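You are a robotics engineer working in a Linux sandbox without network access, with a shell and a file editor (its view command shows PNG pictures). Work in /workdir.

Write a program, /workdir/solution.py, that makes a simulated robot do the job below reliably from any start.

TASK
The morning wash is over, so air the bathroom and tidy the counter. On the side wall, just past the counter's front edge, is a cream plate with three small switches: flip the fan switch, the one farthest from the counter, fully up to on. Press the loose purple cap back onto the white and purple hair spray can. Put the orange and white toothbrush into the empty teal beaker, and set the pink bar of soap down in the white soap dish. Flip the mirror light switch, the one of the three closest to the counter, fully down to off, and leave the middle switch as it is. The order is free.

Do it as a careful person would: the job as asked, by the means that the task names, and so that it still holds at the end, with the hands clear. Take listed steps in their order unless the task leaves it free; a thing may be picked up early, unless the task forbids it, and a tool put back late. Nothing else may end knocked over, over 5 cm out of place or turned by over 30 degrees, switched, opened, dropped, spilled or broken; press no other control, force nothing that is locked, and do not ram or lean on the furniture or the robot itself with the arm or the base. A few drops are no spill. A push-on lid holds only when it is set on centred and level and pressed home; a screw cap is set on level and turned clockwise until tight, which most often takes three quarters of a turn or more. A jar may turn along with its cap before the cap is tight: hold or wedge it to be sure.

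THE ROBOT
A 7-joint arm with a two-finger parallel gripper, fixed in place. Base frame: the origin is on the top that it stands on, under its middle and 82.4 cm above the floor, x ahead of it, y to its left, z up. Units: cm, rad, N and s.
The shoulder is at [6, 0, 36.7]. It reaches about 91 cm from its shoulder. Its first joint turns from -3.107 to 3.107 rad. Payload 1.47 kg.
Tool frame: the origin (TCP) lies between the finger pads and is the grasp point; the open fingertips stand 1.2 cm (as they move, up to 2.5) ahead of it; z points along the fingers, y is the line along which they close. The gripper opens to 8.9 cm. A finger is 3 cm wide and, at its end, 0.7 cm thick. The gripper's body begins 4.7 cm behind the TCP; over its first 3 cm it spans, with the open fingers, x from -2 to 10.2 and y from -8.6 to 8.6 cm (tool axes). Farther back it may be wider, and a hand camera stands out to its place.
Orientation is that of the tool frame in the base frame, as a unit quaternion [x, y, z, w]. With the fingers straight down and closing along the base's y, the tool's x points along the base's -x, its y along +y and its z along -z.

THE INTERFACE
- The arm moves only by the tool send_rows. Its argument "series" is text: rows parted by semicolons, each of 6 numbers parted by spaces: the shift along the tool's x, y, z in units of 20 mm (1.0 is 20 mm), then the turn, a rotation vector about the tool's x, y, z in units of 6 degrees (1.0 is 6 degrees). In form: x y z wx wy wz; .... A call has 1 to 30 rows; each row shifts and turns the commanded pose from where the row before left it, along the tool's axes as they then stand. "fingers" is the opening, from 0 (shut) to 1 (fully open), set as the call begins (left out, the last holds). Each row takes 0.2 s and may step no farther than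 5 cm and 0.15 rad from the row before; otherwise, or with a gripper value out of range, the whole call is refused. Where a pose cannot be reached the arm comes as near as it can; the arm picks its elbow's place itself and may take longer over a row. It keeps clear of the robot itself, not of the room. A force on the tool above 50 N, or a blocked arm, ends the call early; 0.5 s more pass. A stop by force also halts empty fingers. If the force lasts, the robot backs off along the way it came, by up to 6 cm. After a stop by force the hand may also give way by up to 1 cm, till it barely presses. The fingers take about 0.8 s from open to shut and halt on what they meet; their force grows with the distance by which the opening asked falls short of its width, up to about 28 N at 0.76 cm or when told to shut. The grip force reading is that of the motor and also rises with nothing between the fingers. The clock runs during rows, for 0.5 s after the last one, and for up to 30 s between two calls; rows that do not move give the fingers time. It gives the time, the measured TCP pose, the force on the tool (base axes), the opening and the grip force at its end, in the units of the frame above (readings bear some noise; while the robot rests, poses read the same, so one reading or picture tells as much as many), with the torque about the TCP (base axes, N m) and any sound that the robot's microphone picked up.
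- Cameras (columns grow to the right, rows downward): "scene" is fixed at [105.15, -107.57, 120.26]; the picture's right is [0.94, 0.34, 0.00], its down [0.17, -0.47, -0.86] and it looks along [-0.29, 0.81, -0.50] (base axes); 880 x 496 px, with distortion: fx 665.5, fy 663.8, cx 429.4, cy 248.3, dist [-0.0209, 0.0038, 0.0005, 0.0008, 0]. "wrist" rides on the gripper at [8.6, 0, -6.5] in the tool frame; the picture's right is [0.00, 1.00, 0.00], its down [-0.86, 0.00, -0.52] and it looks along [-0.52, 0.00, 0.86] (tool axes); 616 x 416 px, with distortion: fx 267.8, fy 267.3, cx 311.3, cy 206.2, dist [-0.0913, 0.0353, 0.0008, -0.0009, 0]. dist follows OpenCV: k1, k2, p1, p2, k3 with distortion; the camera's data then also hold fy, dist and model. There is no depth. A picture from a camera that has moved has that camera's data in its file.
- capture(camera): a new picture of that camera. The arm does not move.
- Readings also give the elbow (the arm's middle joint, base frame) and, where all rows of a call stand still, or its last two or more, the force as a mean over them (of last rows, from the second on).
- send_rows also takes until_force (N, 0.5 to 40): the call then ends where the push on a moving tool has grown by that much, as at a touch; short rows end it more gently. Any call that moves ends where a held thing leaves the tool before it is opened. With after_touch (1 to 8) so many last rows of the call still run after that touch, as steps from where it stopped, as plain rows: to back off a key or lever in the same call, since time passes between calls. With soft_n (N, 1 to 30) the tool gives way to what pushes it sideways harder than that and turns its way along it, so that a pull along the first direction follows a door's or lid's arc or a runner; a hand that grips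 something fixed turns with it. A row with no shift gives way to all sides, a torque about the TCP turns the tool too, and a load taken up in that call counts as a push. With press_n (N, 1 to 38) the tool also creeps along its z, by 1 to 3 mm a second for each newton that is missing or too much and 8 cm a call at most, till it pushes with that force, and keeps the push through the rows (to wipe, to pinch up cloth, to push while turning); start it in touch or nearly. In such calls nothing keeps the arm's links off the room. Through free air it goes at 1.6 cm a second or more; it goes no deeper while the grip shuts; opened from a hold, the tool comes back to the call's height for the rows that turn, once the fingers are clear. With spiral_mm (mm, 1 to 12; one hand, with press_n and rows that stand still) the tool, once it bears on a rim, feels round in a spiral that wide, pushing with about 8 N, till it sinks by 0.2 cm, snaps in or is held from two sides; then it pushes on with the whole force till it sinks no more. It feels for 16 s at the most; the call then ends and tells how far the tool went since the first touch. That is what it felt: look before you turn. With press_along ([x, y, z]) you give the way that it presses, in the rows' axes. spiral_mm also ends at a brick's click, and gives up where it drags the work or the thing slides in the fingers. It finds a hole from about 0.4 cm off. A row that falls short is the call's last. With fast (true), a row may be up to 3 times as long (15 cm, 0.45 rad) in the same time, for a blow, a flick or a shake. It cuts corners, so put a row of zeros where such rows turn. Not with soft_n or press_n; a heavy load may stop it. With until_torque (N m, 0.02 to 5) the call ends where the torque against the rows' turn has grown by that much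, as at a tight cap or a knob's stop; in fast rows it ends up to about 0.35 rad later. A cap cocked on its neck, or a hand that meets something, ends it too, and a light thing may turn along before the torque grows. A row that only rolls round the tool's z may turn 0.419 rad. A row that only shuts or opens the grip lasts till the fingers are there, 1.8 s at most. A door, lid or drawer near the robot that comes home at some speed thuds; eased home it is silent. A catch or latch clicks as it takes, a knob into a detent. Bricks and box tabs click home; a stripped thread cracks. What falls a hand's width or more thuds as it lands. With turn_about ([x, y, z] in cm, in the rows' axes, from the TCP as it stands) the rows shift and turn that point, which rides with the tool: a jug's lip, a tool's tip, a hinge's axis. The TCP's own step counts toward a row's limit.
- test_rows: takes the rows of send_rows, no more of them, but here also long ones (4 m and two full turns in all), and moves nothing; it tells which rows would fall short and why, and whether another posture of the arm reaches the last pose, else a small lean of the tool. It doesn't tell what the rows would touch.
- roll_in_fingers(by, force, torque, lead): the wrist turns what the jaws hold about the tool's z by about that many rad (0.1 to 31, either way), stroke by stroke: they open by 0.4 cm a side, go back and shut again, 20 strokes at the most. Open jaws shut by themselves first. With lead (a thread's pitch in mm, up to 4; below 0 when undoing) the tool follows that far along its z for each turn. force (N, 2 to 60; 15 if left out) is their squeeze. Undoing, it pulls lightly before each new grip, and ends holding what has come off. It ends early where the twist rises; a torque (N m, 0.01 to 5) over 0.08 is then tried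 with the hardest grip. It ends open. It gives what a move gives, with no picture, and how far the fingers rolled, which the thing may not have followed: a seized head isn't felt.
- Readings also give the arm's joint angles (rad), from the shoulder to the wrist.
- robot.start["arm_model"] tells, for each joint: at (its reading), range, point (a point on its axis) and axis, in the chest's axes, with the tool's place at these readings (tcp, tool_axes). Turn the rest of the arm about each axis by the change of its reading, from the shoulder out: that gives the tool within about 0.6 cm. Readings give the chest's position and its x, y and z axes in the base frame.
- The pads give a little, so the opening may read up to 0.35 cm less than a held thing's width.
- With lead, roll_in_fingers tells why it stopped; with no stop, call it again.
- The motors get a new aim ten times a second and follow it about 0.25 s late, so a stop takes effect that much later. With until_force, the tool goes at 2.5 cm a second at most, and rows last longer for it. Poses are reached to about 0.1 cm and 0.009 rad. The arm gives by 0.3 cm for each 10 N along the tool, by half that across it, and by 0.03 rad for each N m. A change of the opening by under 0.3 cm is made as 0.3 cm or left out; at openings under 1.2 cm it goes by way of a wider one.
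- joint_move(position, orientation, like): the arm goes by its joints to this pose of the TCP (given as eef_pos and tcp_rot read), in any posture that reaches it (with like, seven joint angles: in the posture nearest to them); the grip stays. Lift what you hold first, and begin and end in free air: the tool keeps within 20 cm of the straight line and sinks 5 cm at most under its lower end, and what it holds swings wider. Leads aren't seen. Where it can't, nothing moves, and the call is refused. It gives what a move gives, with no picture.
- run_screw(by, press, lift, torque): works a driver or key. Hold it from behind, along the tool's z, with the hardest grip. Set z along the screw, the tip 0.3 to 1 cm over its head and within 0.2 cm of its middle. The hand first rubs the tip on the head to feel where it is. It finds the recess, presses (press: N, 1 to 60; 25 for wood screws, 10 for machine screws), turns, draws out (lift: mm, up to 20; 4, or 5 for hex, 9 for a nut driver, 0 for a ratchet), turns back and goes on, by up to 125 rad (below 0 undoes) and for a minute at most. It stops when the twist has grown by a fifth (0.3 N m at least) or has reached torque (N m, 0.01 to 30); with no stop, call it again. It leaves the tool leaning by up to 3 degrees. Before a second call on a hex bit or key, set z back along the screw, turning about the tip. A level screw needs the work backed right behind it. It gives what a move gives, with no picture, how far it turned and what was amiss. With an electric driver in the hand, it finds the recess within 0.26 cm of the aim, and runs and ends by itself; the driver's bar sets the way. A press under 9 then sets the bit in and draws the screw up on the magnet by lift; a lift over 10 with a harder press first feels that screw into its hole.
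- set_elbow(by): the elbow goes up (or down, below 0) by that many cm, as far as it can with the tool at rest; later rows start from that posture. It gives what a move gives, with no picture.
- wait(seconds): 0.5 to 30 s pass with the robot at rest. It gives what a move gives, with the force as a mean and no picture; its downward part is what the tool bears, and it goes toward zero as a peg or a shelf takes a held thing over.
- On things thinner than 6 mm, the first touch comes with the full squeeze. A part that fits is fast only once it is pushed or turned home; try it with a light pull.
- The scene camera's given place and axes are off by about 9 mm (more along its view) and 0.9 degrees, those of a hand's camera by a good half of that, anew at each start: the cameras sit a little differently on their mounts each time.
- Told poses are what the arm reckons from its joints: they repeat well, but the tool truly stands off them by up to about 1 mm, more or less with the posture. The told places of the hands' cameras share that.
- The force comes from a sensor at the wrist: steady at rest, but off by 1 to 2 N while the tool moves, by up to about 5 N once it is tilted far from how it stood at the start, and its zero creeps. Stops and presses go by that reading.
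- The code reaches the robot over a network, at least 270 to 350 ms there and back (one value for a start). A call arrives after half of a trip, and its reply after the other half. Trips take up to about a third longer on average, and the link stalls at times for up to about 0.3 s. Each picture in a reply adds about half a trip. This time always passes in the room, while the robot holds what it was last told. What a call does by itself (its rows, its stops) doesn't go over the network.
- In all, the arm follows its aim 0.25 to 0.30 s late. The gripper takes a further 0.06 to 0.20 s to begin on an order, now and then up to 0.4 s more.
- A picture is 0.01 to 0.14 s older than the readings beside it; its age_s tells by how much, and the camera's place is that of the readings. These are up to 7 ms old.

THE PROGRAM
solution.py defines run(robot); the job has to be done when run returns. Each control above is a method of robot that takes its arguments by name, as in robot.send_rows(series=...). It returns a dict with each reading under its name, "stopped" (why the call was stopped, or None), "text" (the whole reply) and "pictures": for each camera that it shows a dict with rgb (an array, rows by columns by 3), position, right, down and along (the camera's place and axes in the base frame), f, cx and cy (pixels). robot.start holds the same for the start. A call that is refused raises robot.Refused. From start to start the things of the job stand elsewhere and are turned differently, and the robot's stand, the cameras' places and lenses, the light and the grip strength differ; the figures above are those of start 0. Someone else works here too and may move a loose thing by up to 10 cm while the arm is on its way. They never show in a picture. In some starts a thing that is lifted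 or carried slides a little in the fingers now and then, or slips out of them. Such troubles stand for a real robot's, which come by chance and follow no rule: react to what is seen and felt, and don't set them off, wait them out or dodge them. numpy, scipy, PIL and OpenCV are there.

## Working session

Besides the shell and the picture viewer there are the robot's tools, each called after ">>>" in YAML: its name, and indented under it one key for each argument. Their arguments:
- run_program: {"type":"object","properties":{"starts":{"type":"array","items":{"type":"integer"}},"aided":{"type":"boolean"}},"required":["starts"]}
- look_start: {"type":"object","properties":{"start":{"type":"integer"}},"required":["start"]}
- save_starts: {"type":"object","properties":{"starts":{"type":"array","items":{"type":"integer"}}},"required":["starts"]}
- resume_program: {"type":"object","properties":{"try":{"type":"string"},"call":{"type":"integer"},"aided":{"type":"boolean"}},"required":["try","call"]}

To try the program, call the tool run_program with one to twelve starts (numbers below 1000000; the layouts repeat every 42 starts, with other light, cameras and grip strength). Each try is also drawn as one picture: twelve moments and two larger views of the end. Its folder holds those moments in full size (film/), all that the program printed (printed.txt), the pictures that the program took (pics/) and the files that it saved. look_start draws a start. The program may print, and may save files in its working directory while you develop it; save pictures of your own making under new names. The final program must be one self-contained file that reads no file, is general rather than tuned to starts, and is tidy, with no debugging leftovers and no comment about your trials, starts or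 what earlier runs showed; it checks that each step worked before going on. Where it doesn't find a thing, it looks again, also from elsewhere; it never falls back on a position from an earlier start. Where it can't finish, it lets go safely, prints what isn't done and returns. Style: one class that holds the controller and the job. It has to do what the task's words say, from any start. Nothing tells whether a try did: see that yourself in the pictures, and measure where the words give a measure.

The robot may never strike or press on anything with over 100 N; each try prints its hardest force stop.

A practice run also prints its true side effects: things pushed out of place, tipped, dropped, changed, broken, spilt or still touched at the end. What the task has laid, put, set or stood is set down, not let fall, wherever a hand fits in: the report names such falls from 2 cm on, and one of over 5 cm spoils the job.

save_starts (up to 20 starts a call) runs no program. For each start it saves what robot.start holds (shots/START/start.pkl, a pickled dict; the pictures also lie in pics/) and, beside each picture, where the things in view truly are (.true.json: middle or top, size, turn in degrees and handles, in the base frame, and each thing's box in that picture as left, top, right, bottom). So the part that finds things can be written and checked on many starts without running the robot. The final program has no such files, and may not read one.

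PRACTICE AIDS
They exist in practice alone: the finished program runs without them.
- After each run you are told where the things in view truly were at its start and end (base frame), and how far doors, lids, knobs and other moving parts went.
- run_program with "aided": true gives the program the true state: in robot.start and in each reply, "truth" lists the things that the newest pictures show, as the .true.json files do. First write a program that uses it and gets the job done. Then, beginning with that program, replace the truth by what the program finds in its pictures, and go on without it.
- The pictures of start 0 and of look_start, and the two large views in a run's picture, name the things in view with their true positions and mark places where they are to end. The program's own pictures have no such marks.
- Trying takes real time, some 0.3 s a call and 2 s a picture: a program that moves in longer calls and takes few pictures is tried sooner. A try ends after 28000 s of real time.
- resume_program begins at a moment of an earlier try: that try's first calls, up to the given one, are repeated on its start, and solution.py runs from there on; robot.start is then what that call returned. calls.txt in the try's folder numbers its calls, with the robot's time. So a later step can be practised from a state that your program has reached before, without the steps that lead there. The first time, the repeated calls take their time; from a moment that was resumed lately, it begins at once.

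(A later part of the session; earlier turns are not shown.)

>>> run_program:
  starts: [133,134,135,136,137,138,139,140,141,174,152,165]

```text
start 133: the program ran to its end; ended at 500 s after 277 calls; force stops 0; side effects: none; picture: runs/059_start133/film.png
truly, at the start (base frame, cm): fan switch middle [92.0, 40.2, 32.0], turned to -26.0 degrees (shut -26.0, open 26.0); hair spray can middle [61.2, 53.0, 7.7], turned 5.0 degrees; toothbrush middle [51.6, 40.3, 0.8], turned 45.0 degrees; tooth beaker middle [47.1, 49.3, 5.0], turned 116.0 degrees; bar of soap middle [40.9, 22.2, 1.5], turned -118.0 degrees; soap dish middle [19.7, 20.6, 1.2], turned 158.0 degrees; mirror light switch middle [85.5, 46.7, 33.2], turned to 26.0 degrees (shut -26.0, open 26.0)
truly, at the end (base frame, cm): fan switch middle [92.0, 40.2, 33.2], turned to 25.9 degrees (shut -26.0, open 26.0); hair spray can middle [61.3, 52.9, 7.7], turned 6.0 degrees; toothbrush middle [48.0, 51.0, 9.0], turned 64.0 degrees; tooth beaker middle [47.1, 49.3, 5.0], turned 116.0 degrees; bar of soap middle [19.3, 20.6, 2.4], turned 159.0 degrees; soap dish middle [19.6, 20.5, 1.2], turned 158.0 degrees; mirror light switch middle [85.5, 46.7, 32.0], turned to -25.9 degrees (shut -26.0, open 26.0); lid middle [61.3, 52.9, 14.4], turned 55.0 degrees; hairbrush middle [24.0, 44.6, 2.0], turned 49.0 degrees; hair dryer plug middle [50.9, 79.2, 19.6], turned -45.0 degrees; hair dryer middle [11.3, 56.0, 2.6], turned -9.0 degrees; hair dryer cord middle [31.5, 71.8, 1.8]; top right drawer middle [44.6, 55.8, -15.2], slid to 0.0 (shut 0.0, open 42.0); dryer nozzle middle [10.4, 44.0, 2.8], turned -9.0 degrees; hair dryer switch middle [10.1, 59.0, 2.3], slid to -0.0 (shut 0.0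, open 3.0); ceiling light switch middle [88.7, 43.4, 33.2], turned to 26.0 degrees (shut -26.0, open 26.0)
truly, parts that move: fan switch turns from -26 (shut) to 26 (open) degrees: -26 at the start, -26 to 26 on the way, 25.9 at the end; mirror light switch turns from -26 (shut) to 26 (open) degrees: 26 at the start, -25.9 to 26 on the way, -25.9 at the end; hair dryer switch slides from 0 (shut) to 30 (open) mm: -0 at the start, -0 to -0 on the way, -0 at the end; ceiling light switch turns from -26 (shut) to 26 (open) degrees: 26 at the start, 26 to 26 on the way, 26 at the end; top right drawer slides from 0 (shut) to 420 (open) mm: 0 at the start, 0 to 0 on the way, 0 at the end; right cupboard door turns from 0 (shut) to 105 (open) degrees: 0 at the start, 0 to 0 on the way, 0 at the end; middle right drawer slides from 0 (shut) to 420 (open) mm: 0 at the start, 0 to 0 on the way, 0 at the end
The job is done.

start 134: the program ran to its end; ended at 406 s after 230 calls; force stops 0; side effects: none; picture: runs/059_start134/film.png
truly, at the start (base frame, cm): fan switch middle [83.4, -36.6, 32.0], turned to -26.0 degrees (shut -26.0, open 26.0); hair spray can middle [77.7, 0.5, 7.7], turned 30.0 degrees; toothbrush middle [51.6, -10.9, 0.8], turned 4.0 degrees; tooth beaker middle [54.2, 0.7, 5.0], turned -116.0 degrees; bar of soap middle [20.4, 5.7, 1.5], turned 13.0 degrees; soap dish middle [27.3, -10.4, 1.2], turned -124.0 degrees; mirror light switch middle [83.4, -27.4, 33.2], turned to 26.0 degrees (shut -26.0, open 26.0)
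truly, at the end (base frame, cm): fan switch middle [83.4, -36.6, 33.2], turned to 26.0 degrees (shut -26.0, open 26.0); hair spray can middle [77.8, 0.4, 7.7], turned 30.0 degrees; toothbrush middle [56.0, 0.8, 9.0], turned 3.0 degrees; tooth beaker middle [54.2, 0.7, 5.0], turned -116.0 degrees; bar of soap middle [27.2, -10.4, 2.4], turned 57.0 degrees; soap dish middle [27.3, -10.4, 1.2], turned -123.0 degrees; mirror light switch middle [83.4, -27.4, 32.0], turned to -25.9 degrees (shut -26.0, open 26.0); hairbrush middle [38.5, 14.6, 2.0], turned 4.0 degrees; lid middle [77.8, 0.4, 14.4], turned -10.0 degrees; hair dryer middle [37.6, 31.6, 2.6], turned -54.0 degrees; hair dryer cord middle [63.0, 28.5, 1.8]; dryer nozzle middle [28.5, 23.7, 2.8], turned -54.0 degrees; hair dryer plug middle [82.0, 20.0, 19.6], turned -90.0 degrees; top right drawer middle [60.9, 7.9, -15.2], slid to 0.0 (shut 0.0, open 42.0); hair dryer switch middle [38.8, 34.6, 2.3], slid to -0.0 (shut 0.0, open 3.0)
truly, parts that move: fan switch turns from -26 (shut) to 26 (open) degrees: -26 at the start, -26 to 26 on the way, 26 at the end; mirror light switch turns from -26 (shut) to 26 (open) degrees: 26 at the start, -25.9 to 26 on the way, -25.9 at the end; hair dryer switch slides from 0 (shut) to 30 (open) mm: -0 at the start, -0 to -0 on the way, -0 at the end; ceiling light switch turns from -26 (shut) to 26 (open) degrees: 26 at the start, 26 to 26 on the way, 26 at the end; top right drawer slides from 0 (shut) to 420 (open) mm: 0 at the start, 0 to 0 on the way, 0 at the end; right cupboard door turns from 0 (shut) to 105 (open) degrees: 0 at the start, 0 to 0 on the way, 0 at the end; middle right drawer slides from 0 (shut) to 420 (open) mm: 0 at the start, 0 to 0 on the way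, 0 at the end
The job is done.

start 135: the program ran to its end; ended at 465 s after 253 calls; force stops 0; side effects: none; picture: runs/059_start135/film.png
truly, at the start (base frame, cm): fan switch middle [88.4, -36.6, 32.0], turned to -26.0 degrees (shut -26.0, open 26.0); hair spray can middle [82.5, -12.9, 7.7], turned -174.0 degrees; toothbrush middle [68.3, -7.5, 0.8], turned -174.0 degrees; tooth beaker middle [61.6, -0.3, 5.0], turned 174.0 degrees; bar of soap middle [23.7, 2.1, 1.5], turned -84.0 degrees; soap dish middle [49.5, 3.7, 1.2], turned -179.0 degrees; mirror light switch middle [88.4, -27.4, 33.2], turned to 26.0 degrees (shut -26.0, open 26.0)
truly, at the end (base frame, cm): fan switch middle [88.4, -36.6, 33.2], turned to 26.0 degrees (shut -26.0, open 26.0); hair spray can middle [82.9, -12.8, 7.7], turned -174.0 degrees; toothbrush middle [63.4, -0.5, 9.0], turned -4.0 degrees; tooth beaker middle [61.6, -0.3, 5.0], turned 174.0 degrees; bar of soap middle [16.6, 6.7, 1.5], turned -79.0 degrees; soap dish middle [49.5, 3.7, 1.2], turned -179.0 degrees; mirror light switch middle [88.4, -27.4, 32.0], turned to -26.0 degrees (shut -26.0, open 26.0); hairbrush middle [43.5, 14.6, 2.0], turned 4.0 degrees; lid middle [82.9, -12.8, 14.4], turned -51.0 degrees; hair dryer middle [42.6, 31.6, 2.6], turned -54.0 degrees; hair dryer plug middle [87.0, 20.0, 19.6], turned -90.0 degrees; hair dryer cord middle [68.0, 28.5, 1.8]; dryer nozzle middle [33.5, 23.7, 2.8], turned -54.0 degrees; hair dryer switch middle [43.8, 34.6, 2.3], slid to -0.0 (shut 0.0, open 3.0)
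truly, parts that move: fan switch turns from -26 (shut) to 26 (open) degrees: -26 at the start, -26 to 26 on the way, 26 at the end; mirror light switch turns from -26 (shut) to 26 (open) degrees: 26 at the start, -26 to 26 on the way, -26 at the end; hair dryer switch slides from 0 (shut) to 30 (open) mm: -0 at the start, -0 to -0 on the way, -0 at the end; ceiling light switch turns from -26 (shut) to 26 (open) degrees: 26 at the start, 26 to 26 on the way, 26 at the end; top right drawer slides from 0 (shut) to 420 (open) mm: 0 at the start, 0 to 0 on the way, 0 at the end
Not done: the soap is not in its dish: the hand has no room to bring the soap to the dish.

start 136: the program ran to its end; ended at 521 s after 281 calls; force stops 0; side effects: none; picture: runs/059_start136/film.png
truly, at the start (base frame, cm): fan switch middle [84.9, 26.0, 32.0], turned to -26.0 degrees (shut -26.0, open 26.0); hair spray can middle [49.0, 55.8, 7.7], turned -49.0 degrees; toothbrush middle [59.7, 37.0, 0.8], turned -145.0 degrees; tooth beaker middle [35.9, 41.4, 5.0], turned 77.0 degrees; bar of soap middle [19.7, -2.9, 1.5], turned 104.0 degrees; soap dish middle [39.5, 20.4, 1.2], turned -60.0 degrees; mirror light switch middle [78.4, 32.5, 33.2], turned to 26.0 degrees (shut -26.0, open 26.0)
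truly, at the end (base frame, cm): fan switch middle [84.9, 26.0, 33.2], turned to 26.0 degrees (shut -26.0, open 26.0); hair spray can middle [48.7, 55.5, 7.7], turned -49.0 degrees; toothbrush middle [34.0, 41.4, 9.0], turned -175.0 degrees; tooth beaker middle [35.9, 41.4, 5.0], turned 77.0 degrees; bar of soap middle [39.6, 20.4, 2.4], turned -60.0 degrees; soap dish middle [39.5, 20.4, 1.2], turned -60.0 degrees; mirror light switch middle [78.4, 32.5, 32.0], turned to -26.0 degrees (shut -26.0, open 26.0); hairbrush middle [16.9, 30.5, 2.0], turned 49.0 degrees; lid middle [48.7, 55.5, 14.4], turned -50.0 degrees; hair dryer middle [4.2, 41.9, 2.6], turned -9.0 degrees; hair dryer cord middle [24.4, 57.7, 1.8]; hair dryer plug middle [43.8, 65.0, 19.6], turned -45.0 degrees; dryer nozzle middle [3.4, 29.8, 2.8], turned -9.0 degrees; hair dryer switch middle [3.0, 44.9, 2.3], slid to -0.0 (shut 0.0, open 3.0); top right drawer middle [37.5, 41.6, -15.2], slid to 0.0 (shut 0.0, open 42.0); refill cap middle [-9.5, 37.8, 18.9], turned 39.0 degrees
truly, parts that move: fan switch turns from -26 (shut) to 26 (open) degrees: -26 at the start, -26 to 26 on the way, 26 at the end; mirror light switch turns from -26 (shut) to 26 (open) degrees: 26 at the start, -26 to 26 on the way, -26 at the end; hair dryer switch slides from 0 (shut) to 30 (open) mm: -0 at the start, -0 to -0 on the way, -0 at the end; ceiling light switch turns from -26 (shut) to 26 (open) degrees: 26 at the start, 26 to 26 on the way, 26 at the end; top right drawer slides from 0 (shut) to 420 (open) mm: 0 at the start, 0 to 0 on the way, 0 at the end; right cupboard door turns from 0 (shut) to 105 (open) degrees: 0 at the start, 0 to 0 on the way, 0 at the end; left cupboard door turns from 0 (shut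) to 105 (open) degrees: 0 at the start, 0 to 0 on the way, 0 at the end; middle right drawer slides from 0 (shut) to 420 (open) mm: 0 at the start, 0 to 0 on the way, 0 at the end
The job is done.

start 137: the program ran to its end; ended at 564 s after 300 calls; force stops 0; side effects: none; picture: runs/059_start137/film.png
truly, at the start (base frame, cm): fan switch middle [92.0, 40.2, 32.0], turned to -26.0 degrees (shut -26.0, open 26.0); hair spray can middle [58.9, 59.3, 7.7], turned 108.0 degrees; toothbrush middle [49.8, 35.2, 0.8], turned 92.0 degrees; tooth beaker middle [54.7, 49.1, 5.0], turned 57.0 degrees; bar of soap middle [16.1, 19.4, 1.5], turned -37.0 degrees; soap dish middle [29.1, 24.9, 1.2], turned -58.0 degrees; mirror light switch middle [85.5, 46.7, 33.2], turned to 26.0 degrees (shut -26.0, open 26.0); refill cap middle [-2.5, 52.0, 18.9], turned 39.0 degrees
truly, at the end (base frame, cm): fan switch middle [92.0, 40.2, 33.2], turned to 25.5 degrees (shut -26.0, open 26.0); hair spray can middle [58.7, 58.9, 7.7], turned 108.0 degrees; toothbrush middle [54.9, 51.0, 9.0], turned 82.0 degrees; tooth beaker middle [54.7, 49.1, 5.0], turned 57.0 degrees; bar of soap middle [29.0, 24.9, 2.4], turned 122.0 degrees; soap dish middle [29.1, 24.9, 1.2], turned -58.0 degrees; mirror light switch middle [85.5, 46.7, 32.0], turned to -26.0 degrees (shut -26.0, open 26.0); lid middle [58.7, 58.9, 14.4], turned 80.0 degrees; hairbrush middle [24.0, 44.6, 2.0], turned 49.0 degrees; ceiling light switch middle [88.7, 43.4, 33.2], turned to 26.0 degrees (shut -26.0, open 26.0); hair dryer cord middle [31.5, 71.8, 1.8]; top right drawer middle [44.6, 55.8, -15.2], slid to 0.0 (shut 0.0, open 42.0); hair dryer middle [11.3, 56.0, 2.6], turned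 -9.0 degrees
truly, parts that move: fan switch turns from -26 (shut) to 26 (open) degrees: -26 at the start, -26 to 26 on the way, 25.5 at the end; mirror light switch turns from -26 (shut) to 26 (open) degrees: 26 at the start, -26 to 26 on the way, -26 at the end; hair dryer switch slides from 0 (shut) to 30 (open) mm: -0 at the start, -0 to -0 on the way, -0 at the end; ceiling light switch turns from -26 (shut) to 26 (open) degrees: 26 at the start, 26 to 26 on the way, 26 at the end; shampoo bottle flip lid turns from 0 (shut) to 150 (open) degrees: -0 at the start, -0 to -0 on the way, -0 at the end; right cupboard door turns from 0 (shut) to 105 (open) degrees: 0 at the start, 0 to 0 on the way, 0 at the end; left cupboard door turns from 0 (shut) to 105 (open) degrees: 0 at the start, 0 to 0 on the way, 0 at the end; top right drawer slides from 0 (shut) to 420 (open) mm: 0 at the start, 0 to 0 on the way, 0 at the end
The job is done.

start 138: the program ran to its end; ended at 651 s after 353 calls; force stops 0; side effects: none; picture: runs/059_start138/film.png
truly, at the start (base frame, cm): fan switch middle [93.4, -36.6, 32.0], turned to -26.0 degrees (shut -26.0, open 26.0); hair spray can middle [61.1, -0.5, 7.7], turned 180.0 degrees; toothbrush middle [75.8, -10.2, 0.8], turned -27.0 degrees; tooth beaker middle [71.2, 4.8, 5.0], turned 35.0 degrees; bar of soap middle [27.8, 11.6, 1.5], turned 76.0 degrees; soap dish middle [33.1, -7.8, 1.2], turned 5.0 degrees; mirror light switch middle [93.4, -27.4, 33.2], turned to 26.0 degrees (shut -26.0, open 26.0)
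truly, at the end (base frame, cm): fan switch middle [93.4, -36.6, 33.2], turned to 25.9 degrees (shut -26.0, open 26.0); hair spray can middle [61.4, -0.5, 7.7], turned -178.0 degrees; toothbrush middle [71.5, 3.0, 9.0], turned -76.0 degrees; tooth beaker middle [71.2, 4.8, 5.0], turned 35.0 degrees; bar of soap middle [32.9, -7.5, 2.4], turned 5.0 degrees; soap dish middle [33.1, -7.8, 1.2], turned 5.0 degrees; mirror light switch middle [93.4, -27.4, 32.0], turned to -26.0 degrees (shut -26.0, open 26.0); lid middle [61.4, -0.5, 14.4], turned 9.0 degrees; hair dryer plug middle [92.0, 20.0, 19.6], turned -90.0 degrees; hairbrush middle [48.5, 14.6, 2.0], turned 4.0 degrees; hair dryer cord middle [73.0, 28.5, 1.8]; hair dryer middle [47.6, 31.6, 2.6], turned -54.0 degrees; top right drawer middle [70.9, 7.9, -15.2], slid to 0.0 (shut 0.0, open 42.0); hair dryer switch middle [48.8, 34.6, 2.3], slid to -0.0 (shut 0.0, open 3.0); dryer nozzle middle [38.5, 23.7, 2.8], turned -54.0 degrees; toothbrush head middle [74.0, 48.7, 20.4], turned 0.0 degrees
truly, parts that move: fan switch turns from -26 (shut) to 26 (open) degrees: -26 at the start, -26 to 26 on the way, 25.9 at the end; mirror light switch turns from -26 (shut) to 26 (open) degrees: 26 at the start, -26 to 26 on the way, -26 at the end; hair dryer switch slides from 0 (shut) to 30 (open) mm: -0 at the start, -0 to -0 on the way, -0 at the end; ceiling light switch turns from -26 (shut) to 26 (open) degrees: 26 at the start, 26 to 26 on the way, 26 at the end; top right drawer slides from 0 (shut) to 420 (open) mm: 0 at the start, 0 to 0 on the way, 0 at the end; shampoo bottle flip lid turns from 0 (shut) to 150 (open) degrees: -0 at the start, -0 to -0 on the way, -0 at the end; right cupboard door turns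 from 0 (shut) to 105 (open) degrees: 0 at the start, 0 to 0 on the way, 0 at the end; middle right drawer slides from 0 (shut) to 420 (open) mm: 0 at the start, 0 to 0 on the way, 0 at the end
The job is done.

start 139: the program ran to its end; ended at 427 s after 233 calls; force stops 0; side effects: none; picture: runs/059_start139/film.png
truly, at the start (base frame, cm): fan switch middle [88.4, 36.6, 32.0], turned to -26.0 degrees (shut -26.0, open 26.0); hair spray can middle [59.5, 49.9, 7.7], turned -98.0 degrees; toothbrush middle [44.6, 32.9, 0.8], turned 8.0 degrees; tooth beaker middle [41.0, 52.2, 5.0], turned -31.0 degrees; bar of soap middle [24.3, 18.6, 1.5], turned -165.0 degrees; soap dish middle [29.0, 34.6, 1.2], turned 45.0 degrees; mirror light switch middle [81.9, 43.1, 33.2], turned to 26.0 degrees (shut -26.0, open 26.0)
truly, at the end (base frame, cm): fan switch middle [88.4, 36.6, 33.2], turned to 26.0 degrees (shut -26.0, open 26.0); hair spray can middle [59.6, 49.9, 7.7], turned -98.0 degrees; toothbrush middle [41.8, 53.9, 9.0], turned 60.0 degrees; tooth beaker middle [41.0, 52.2, 5.0], turned -30.0 degrees; bar of soap middle [29.2, 34.7, 2.4], turned -135.0 degrees; soap dish middle [29.0, 34.6, 1.2], turned 45.0 degrees; mirror light switch middle [81.9, 43.1, 32.0], turned to -26.0 degrees (shut -26.0, open 26.0); lid middle [59.6, 49.9, 14.4], turned 56.0 degrees; hairbrush middle [20.4, 41.1, 2.0], turned 49.0 degrees; hair dryer plug middle [47.4, 75.6, 19.6], turned -45.0 degrees; hair dryer cord middle [28.0, 68.3, 1.8]; hair dryer middle [7.8, 52.5, 2.6], turned -9.0 degrees; dryer nozzle middle [6.9, 40.4, 2.8], turned -9.0 degrees; top right drawer middle [41.0, 52.2, -15.2], slid to 0.0 (shut 0.0, open 42.0);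 hair dryer switch middle [6.5, 55.5, 2.3], slid to -0.0 (shut 0.0, open 3.0); toothbrush charger plug middle [33.2, 89.8, 19.6], turned -45.0 degrees
truly, parts that move: fan switch turns from -26 (shut) to 26 (open) degrees: -26 at the start, -26 to 26 on the way, 26 at the end; mirror light switch turns from -26 (shut) to 26 (open) degrees: 26 at the start, -26 to 26 on the way, -26 at the end; ceiling light switch turns from -26 (shut) to 26 (open) degrees: 26 at the start, 26 to 26 on the way, 26 at the end; top right drawer slides from 0 (shut) to 420 (open) mm: 0 at the start, 0 to 0 on the way, 0 at the end; right cupboard door turns from 0 (shut) to 105 (open) degrees: 0 at the start, 0 to 0 on the way, 0 at the end; hair dryer switch slides from 0 (shut) to 30 (open) mm: -0 at the start, -0 to -0 on the way, -0 at the end; middle right drawer slides from 0 (shut) to 420 (open) mm: 0 at the start, 0 to 0 on the way, 0 at the end
The job is done.

start 140: the program ran to its end; ended at 494 s after 265 calls; force stops 0; side effects: none; picture: runs/059_start140/film.png
truly, at the start (base frame, cm): fan switch middle [92.0, 40.2, 32.0], turned to -26.0 degrees (shut -26.0, open 26.0); hair spray can middle [44.0, 36.3, 7.7], turned -69.0 degrees; toothbrush middle [62.3, 50.7, 0.8], turned -145.0 degrees; tooth beaker middle [46.9, 52.2, 5.0], turned -64.0 degrees; bar of soap middle [14.1, 23.0, 1.5], turned 24.0 degrees; soap dish middle [32.5, 38.2, 1.2], turned 45.0 degrees; mirror light switch middle [85.5, 46.7, 33.2], turned to 26.0 degrees (shut -26.0, open 26.0)
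truly, at the end (base frame, cm): fan switch middle [92.0, 40.2, 33.2], turned to 26.0 degrees (shut -26.0, open 26.0); hair spray can middle [44.1, 36.3, 7.7], turned -69.0 degrees; toothbrush middle [48.7, 51.9, 9.0], turned -16.0 degrees; tooth beaker middle [46.9, 52.2, 5.0], turned -64.0 degrees; bar of soap middle [32.6, 38.1, 2.5], turned 45.0 degrees; soap dish middle [32.5, 38.2, 1.2], turned 45.0 degrees; mirror light switch middle [85.5, 46.7, 32.0], turned to -26.0 degrees (shut -26.0, open 26.0); lid middle [44.1, 36.3, 14.4], turned 64.0 degrees; hairbrush middle [24.0, 44.6, 2.0], turned 49.0 degrees; hair dryer plug middle [50.9, 79.2, 19.6], turned -45.0 degrees; hair dryer cord middle [31.5, 71.8, 1.8]; hair dryer middle [11.3, 56.0, 2.6], turned -9.0 degrees; top right drawer middle [44.6, 55.8, -15.2], slid to 0.0 (shut 0.0, open 42.0); dryer nozzle middle [10.4, 44.0, 2.8], turned -9.0 degrees; hair dryer switch middle [10.1, 59.0, 2.3], slid to -0.0 (shut 0.0, open 3.0); ceiling light switch middle [88.7, 43.4, 33.2], turned to 26.0 degrees (shut -26.0, open 26.0)
truly, parts that move: fan switch turns from -26 (shut) to 26 (open) degrees: -26 at the start, -26 to 26 on the way, 26 at the end; mirror light switch turns from -26 (shut) to 26 (open) degrees: 26 at the start, -26 to 26 on the way, -26 at the end; ceiling light switch turns from -26 (shut) to 26 (open) degrees: 26 at the start, 26 to 26 on the way, 26 at the end; shampoo bottle flip lid turns from 0 (shut) to 150 (open) degrees: -0 at the start, -0 to -0 on the way, -0 at the end; right cupboard door turns from 0 (shut) to 105 (open) degrees: 0 at the start, 0 to 0 on the way, 0 at the end; top right drawer slides from 0 (shut) to 420 (open) mm: 0 at the start, 0 to 0 on the way, 0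 at the end; hair dryer switch slides from 0 (shut) to 30 (open) mm: -0 at the start, -0 to -0 on the way, -0 at the end; middle right drawer slides from 0 (shut) to 420 (open) mm: 0 at the start, 0 to 0 on the way, 0 at the end
The job is done.

start 141: the program ran to its end; ended at 411 s after 226 calls; force stops 0; side effects: none; picture: runs/059_start141/film.png
truly, at the start (base frame, cm): fan switch middle [33.1, -84.9, 32.0], turned to -26.0 degrees (shut -26.0, open 26.0); hair spray can middle [46.1, -52.4, 7.7], turned -107.0 degrees; toothbrush middle [28.9, -47.6, 0.8], turned -60.0 degrees; tooth beaker middle [61.7, -48.8, 5.0], turned -34.0 degrees; bar of soap middle [8.4, -21.4, 1.5], turned -63.0 degrees; soap dish middle [48.3, -37.0, 1.2], turned -145.0 degrees; mirror light switch middle [39.7, -78.4, 33.2], turned to 26.0 degrees (shut -26.0, open 26.0)
truly, at the end (base frame, cm): fan switch middle [33.1, -84.9, 33.2], turned to 26.0 degrees (shut -26.0, open 26.0); hair spray can middle [46.0, -52.5, 7.7], turned -107.0 degrees; toothbrush middle [63.4, -49.6, 9.0], turned -34.0 degrees; tooth beaker middle [61.7, -48.8, 5.0], turned -34.0 degrees; bar of soap middle [48.1, -36.8, 2.4], turned 35.0 degrees; soap dish middle [48.3, -37.0, 1.2], turned -145.0 degrees; mirror light switch middle [39.7, -78.4, 32.0], turned to -26.0 degrees (shut -26.0, open 26.0); lid middle [46.0, -52.5, 14.4], turned -69.0 degrees; hair dryer plug middle [72.1, -43.8, 19.6], turned -135.0 degrees; hair dryer cord middle [64.7, -24.4, 1.8]; toothbrush charger plug middle [86.3, -29.6, 19.6], turned -135.0 degrees; hairbrush middle [37.5, -16.9, 2.0], turned -41.0 degrees; top right drawer middle [48.7, -37.5, -15.2], slid to 0.0 (shut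 0.0, open 42.0); toothbrush charger cord middle [83.4, -22.8, 7.4]; hair dryer middle [49.0, -4.2, 2.6], turned -99.0 degrees; ceiling light switch middle [36.4, -81.6, 33.2], turned to 26.0 degrees (shut -26.0, open 26.0)
truly, parts that move: fan switch turns from -26 (shut) to 26 (open) degrees: -26 at the start, -26 to 26 on the way, 26 at the end; mirror light switch turns from -26 (shut) to 26 (open) degrees: 26 at the start, -26 to 26 on the way, -26 at the end; hair dryer switch slides from 0 (shut) to 30 (open) mm: -0 at the start, -0 to -0 on the way, -0 at the end; ceiling light switch turns from -26 (shut) to 26 (open) degrees: 26 at the start, 26 to 26 on the way, 26 at the end; toothbrush button slides from 0 (shut) to 2 (open) mm: -0 at the start, -0 to -0 on the way, -0 at the end; top right drawer slides from 0 (shut) to 420 (open) mm: 0 at the start, 0 to 0 on the way, 0 at the end; right cupboard door turns from 0 (shut) to 105 (open) degrees: 0 at the start, 0 to 0 on the way, 0 at the end; middle right drawer slides from 0 (shut) to 420 (open) mm: 0 at the start, 0 to 0 on the way, 0 at the end
The job is done.

start 174: the program ran to its end; ended at 912 s after 520 calls; force stops 0; side effects: none; picture: runs/059_start174/film.png
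truly, at the start (base frame, cm): fan switch middle [81.3, 29.6, 32.0], turned to -26.0 degrees (shut -26.0, open 26.0); hair spray can middle [42.4, 60.5, 7.7], turned 134.0 degrees; toothbrush middle [29.2, 24.5, 0.8], turned -139.0 degrees; tooth beaker middle [41.4, 36.6, 5.0], turned -156.0 degrees; bar of soap middle [45.5, 26.3, 1.5], turned 40.0 degrees; soap dish middle [21.9, 27.6, 1.2], turned 45.0 degrees; mirror light switch middle [74.8, 36.1, 33.2], turned to 26.0 degrees (shut -26.0, open 26.0)
truly, at the end (base frame, cm): fan switch middle [81.3, 29.6, 33.2], turned to 26.0 degrees (shut -26.0, open 26.0); hair spray can middle [42.5, 60.7, 7.7], turned 135.0 degrees; toothbrush middle [41.8, 34.8, 9.0], turned -76.0 degrees; tooth beaker middle [41.4, 36.6, 5.0], turned -156.0 degrees; bar of soap middle [22.0, 27.5, 2.4], turned -136.0 degrees; soap dish middle [21.9, 27.6, 1.2], turned 45.0 degrees; mirror light switch middle [74.8, 36.1, 32.0], turned to -26.0 degrees (shut -26.0, open 26.0); lid middle [42.5, 60.7, 14.4], turned -86.0 degrees; hairbrush middle [13.3, 34.0, 2.0], turned 49.0 degrees; hair dryer plug middle [40.3, 68.6, 19.6], turned -45.0 degrees; ceiling light switch middle [78.1, 32.8, 33.2], turned to 26.0 degrees (shut -26.0, open 26.0); hair dryer middle [0.7, 45.4, 2.6], turned -9.0 degrees; hair dryer cord middle [21.0, 61.1, 1.8]; top right drawer middle [34.0, 45.2, -15.2], slid to 0.0 (shut 0.0, open 42.0); dryer nozzle middle [-0.2, 33.4, 2.8], turned -9.0 degrees
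truly, parts that move: fan switch turns from -26 (shut) to 26 (open) degrees: -26 at the start, -26 to 26 on the way, 26 at the end; mirror light switch turns from -26 (shut) to 26 (open) degrees: 26 at the start, -26 to 26 on the way, -26 at the end; ceiling light switch turns from -26 (shut) to 26 (open) degrees: 26 at the start, 26 to 26 on the way, 26 at the end; top right drawer slides from 0 (shut) to 420 (open) mm: 0 at the start, 0 to 0 on the way, 0 at the end; middle right drawer slides from 0 (shut) to 420 (open) mm: 0 at the start, 0 to 0 on the way, 0 at the end; hair dryer switch slides from 0 (shut) to 30 (open) mm: -0 at the start, -0 to -0 on the way, -0 at the end; toothbrush button slides from 0 (shut) to 2 (open) mm: -0 at the start, -0 to -0 on the way, -0 at the end
The job is done.

start 152: the program ran to its end; ended at 495 s after 267 calls; force stops 0; side effects: none; picture: runs/059_start152/film.png
truly, at the start (base frame, cm): fan switch middle [84.9, 19.0, 32.0], turned to -26.0 degrees (shut -26.0, open 26.0); hair spray can middle [57.0, 30.0, 7.7], turned 165.0 degrees; toothbrush middle [45.5, 17.2, 0.8], turned 171.0 degrees; tooth beaker middle [35.8, 27.3, 5.0], turned -42.0 degrees; bar of soap middle [16.9, -12.0, 1.5], turned 113.0 degrees; soap dish middle [22.3, 6.3, 1.2], turned -107.0 degrees; mirror light switch middle [78.4, 25.5, 33.2], turned to 26.0 degrees (shut -26.0, open 26.0)
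truly, at the end (base frame, cm): fan switch middle [84.9, 19.0, 33.2], turned to 26.0 degrees (shut -26.0, open 26.0); hair spray can middle [57.0, 29.9, 7.7], turned 165.0 degrees; toothbrush middle [34.9, 25.7, 9.0], turned -117.0 degrees; tooth beaker middle [35.8, 27.3, 5.0], turned -42.0 degrees; bar of soap middle [22.4, 6.1, 2.4], turned -107.0 degrees; soap dish middle [22.3, 6.3, 1.2], turned -107.0 degrees; mirror light switch middle [78.4, 25.5, 32.0], turned to -26.0 degrees (shut -26.0, open 26.0); lid middle [57.0, 29.9, 14.4], turned 35.0 degrees; hairbrush middle [16.9, 23.4, 2.0], turned 49.0 degrees; hair dryer middle [4.2, 34.8, 2.6], turned -9.0 degrees; hair dryer plug middle [43.8, 57.9, 19.6], turned -45.0 degrees; hair dryer cord middle [24.4, 50.6, 1.8]; hair dryer switch middle [3.0, 37.8, 2.3], slid to -0.0 (shut 0.0, open 3.0); top right drawer middle [37.5, 34.6, -15.2], slid to 0.0 (shut 0.0, open 42.0); refill cap middle [-9.5, 30.8, 18.9], turned 39.0 degrees
truly, parts that move: fan switch turns from -26 (shut) to 26 (open) degrees: -26 at the start, -26 to 26 on the way, 26 at the end; mirror light switch turns from -26 (shut) to 26 (open) degrees: 26 at the start, -26 to 26 on the way, -26 at the end; hair dryer switch slides from 0 (shut) to 30 (open) mm: -0 at the start, -0 to -0 on the way, -0 at the end; ceiling light switch turns from -26 (shut) to 26 (open) degrees: 26 at the start, 26 to 26 on the way, 26 at the end; top right drawer slides from 0 (shut) to 420 (open) mm: 0 at the start, 0 to 0 on the way, 0 at the end; left cupboard door turns from 0 (shut) to 105 (open) degrees: 0 at the start, 0 to 0 on the way, 0 at the end; right cupboard door turns from 0 (shut) to 105 (open) degrees: 0 at the start, 0 to 0 on the way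, 0 at the end; middle right drawer slides from 0 (shut) to 420 (open) mm: 0 at the start, 0 to 0 on the way, 0 at the end
The job is done.

start 165: the program ran to its end; ended at 683 s after 370 calls; force stops 0; side effects: none; picture: runs/059_start165/film.png
truly, at the start (base frame, cm): fan switch middle [29.6, -88.4, 32.0], turned to -26.0 degrees (shut -26.0, open 26.0); hair spray can middle [38.8, -63.6, 7.7], turned -104.0 degrees; toothbrush middle [36.1, -46.4, 0.8], turned -82.0 degrees; tooth beaker middle [51.8, -59.4, 5.0], turned 111.0 degrees; bar of soap middle [9.5, -18.0, 1.5], turned -103.0 degrees; soap dish middle [20.0, -26.6, 1.2], turned -160.0 degrees; mirror light switch middle [36.1, -81.9, 33.2], turned to 26.0 degrees (shut -26.0, open 26.0)
truly, at the end (base frame, cm): fan switch middle [29.6, -88.4, 33.2], turned to 26.0 degrees (shut -26.0, open 26.0); hair spray can middle [38.8, -63.6, 7.7], turned -104.0 degrees; toothbrush middle [53.4, -60.7, 9.4], turned -39.0 degrees; tooth beaker middle [51.8, -59.4, 5.0], turned 111.0 degrees; bar of soap middle [19.9, -26.7, 2.5], turned -160.0 degrees; soap dish middle [20.0, -26.6, 1.2], turned -160.0 degrees; mirror light switch middle [36.1, -81.9, 32.0], turned to -26.0 degrees (shut -26.0, open 26.0); lid middle [38.8, -63.6, 14.4], turned -84.0 degrees; hair dryer plug middle [68.6, -47.3, 19.6], turned -135.0 degrees; ceiling light switch middle [32.9, -85.1, 33.2], turned to 26.0 degrees (shut -26.0, open 26.0); hair dryer cord middle [61.2, -27.9, 1.8]; hairbrush middle [34.0, -20.4, 2.0], turned -41.0 degrees; top right drawer middle [45.2, -41.0, -15.2], slid to 0.0 (shut 0.0, open 42.0); toothbrush charger plug middle [82.7, -33.2, 19.6], turned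 -135.0 degrees
truly, parts that move: fan switch turns from -26 (shut) to 26 (open) degrees: -26 at the start, -26 to 26 on the way, 26 at the end; mirror light switch turns from -26 (shut) to 26 (open) degrees: 26 at the start, -26 to 26 on the way, -26 at the end; hair dryer switch slides from 0 (shut) to 30 (open) mm: -0 at the start, -0 to -0 on the way, -0 at the end; ceiling light switch turns from -26 (shut) to 26 (open) degrees: 26 at the start, 26 to 26 on the way, 26 at the end; top right drawer slides from 0 (shut) to 420 (open) mm: 0 at the start, 0 to 0 on the way, 0 at the end; right cupboard door turns from 0 (shut) to 105 (open) degrees: 0 at the start, 0 to 0 on the way, 0 at the end; left cupboard door turns from 0 (shut) to 105 (open) degrees: 0 at the start, 0 to 0 on the way, 0 at the end; middle right drawer slides from 0 (shut) to 420 (open) mm: 0 at the start, 0 to 0 on the way, 0 at the end
The job is done.
```

```bash
cd /workdir; ls; cmp solution.py old/solution_059.py && echo same; ls -d */059* 2>/dev/null | head -20; cat dev/ush.py; wc -l src/*.py
```

```text
__pycache__
dev
mk.sh
old
pics
runs
shots
solution.py
src
start0
view
same
runs/059_start133
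runs/059_start134
runs/059_start135
runs/059_start136
runs/059_start137
runs/059_start138
runs/059_start139
runs/059_start140
runs/059_start141
runs/059_start152
runs/059_start165
runs/059_start174
import sys,glob,cv2,numpy as np
r,t0,t1=sys.argv[1],float(sys.argv[2]),float(sys.argv[3]); k=int(sys.argv[4]) if len(sys.argv)>4 else 1
T=[float(l.split()[1]) for l in open(f'/workdir/runs/{r}/calls.txt') if 'capture' in l]
F=[(t,f) for t,f in zip(T,sorted(glob.glob(f'/workdir/runs/{r}/pics/*_wrist.png'))[1:]) if t0<=t<=t1][::k][:30]
ims=[]
for t,f in F:
    im=cv2.resize(cv2.imread(f),(246,166),interpolation=cv2.INTER_AREA); cv2.putText(im,f'{f[-13:-10]} {t:.0f}s',(3,14),0,.45,(0,255,255),1); ims.append(im)
while len(ims)%6: ims.append(ims[0]*0)
cv2.imwrite('/workdir/view/a.png',np.vstack([np.hstack(ims[i:i+6]) for i in range(0,len(ims),6)]))
  271 src/a_base.py
  194 src/b_see.py
  280 src/c2_look.py
  204 src/c_arm.py
  197 src/d_plan.py
  345 src/e_job.py
 1491 total
```

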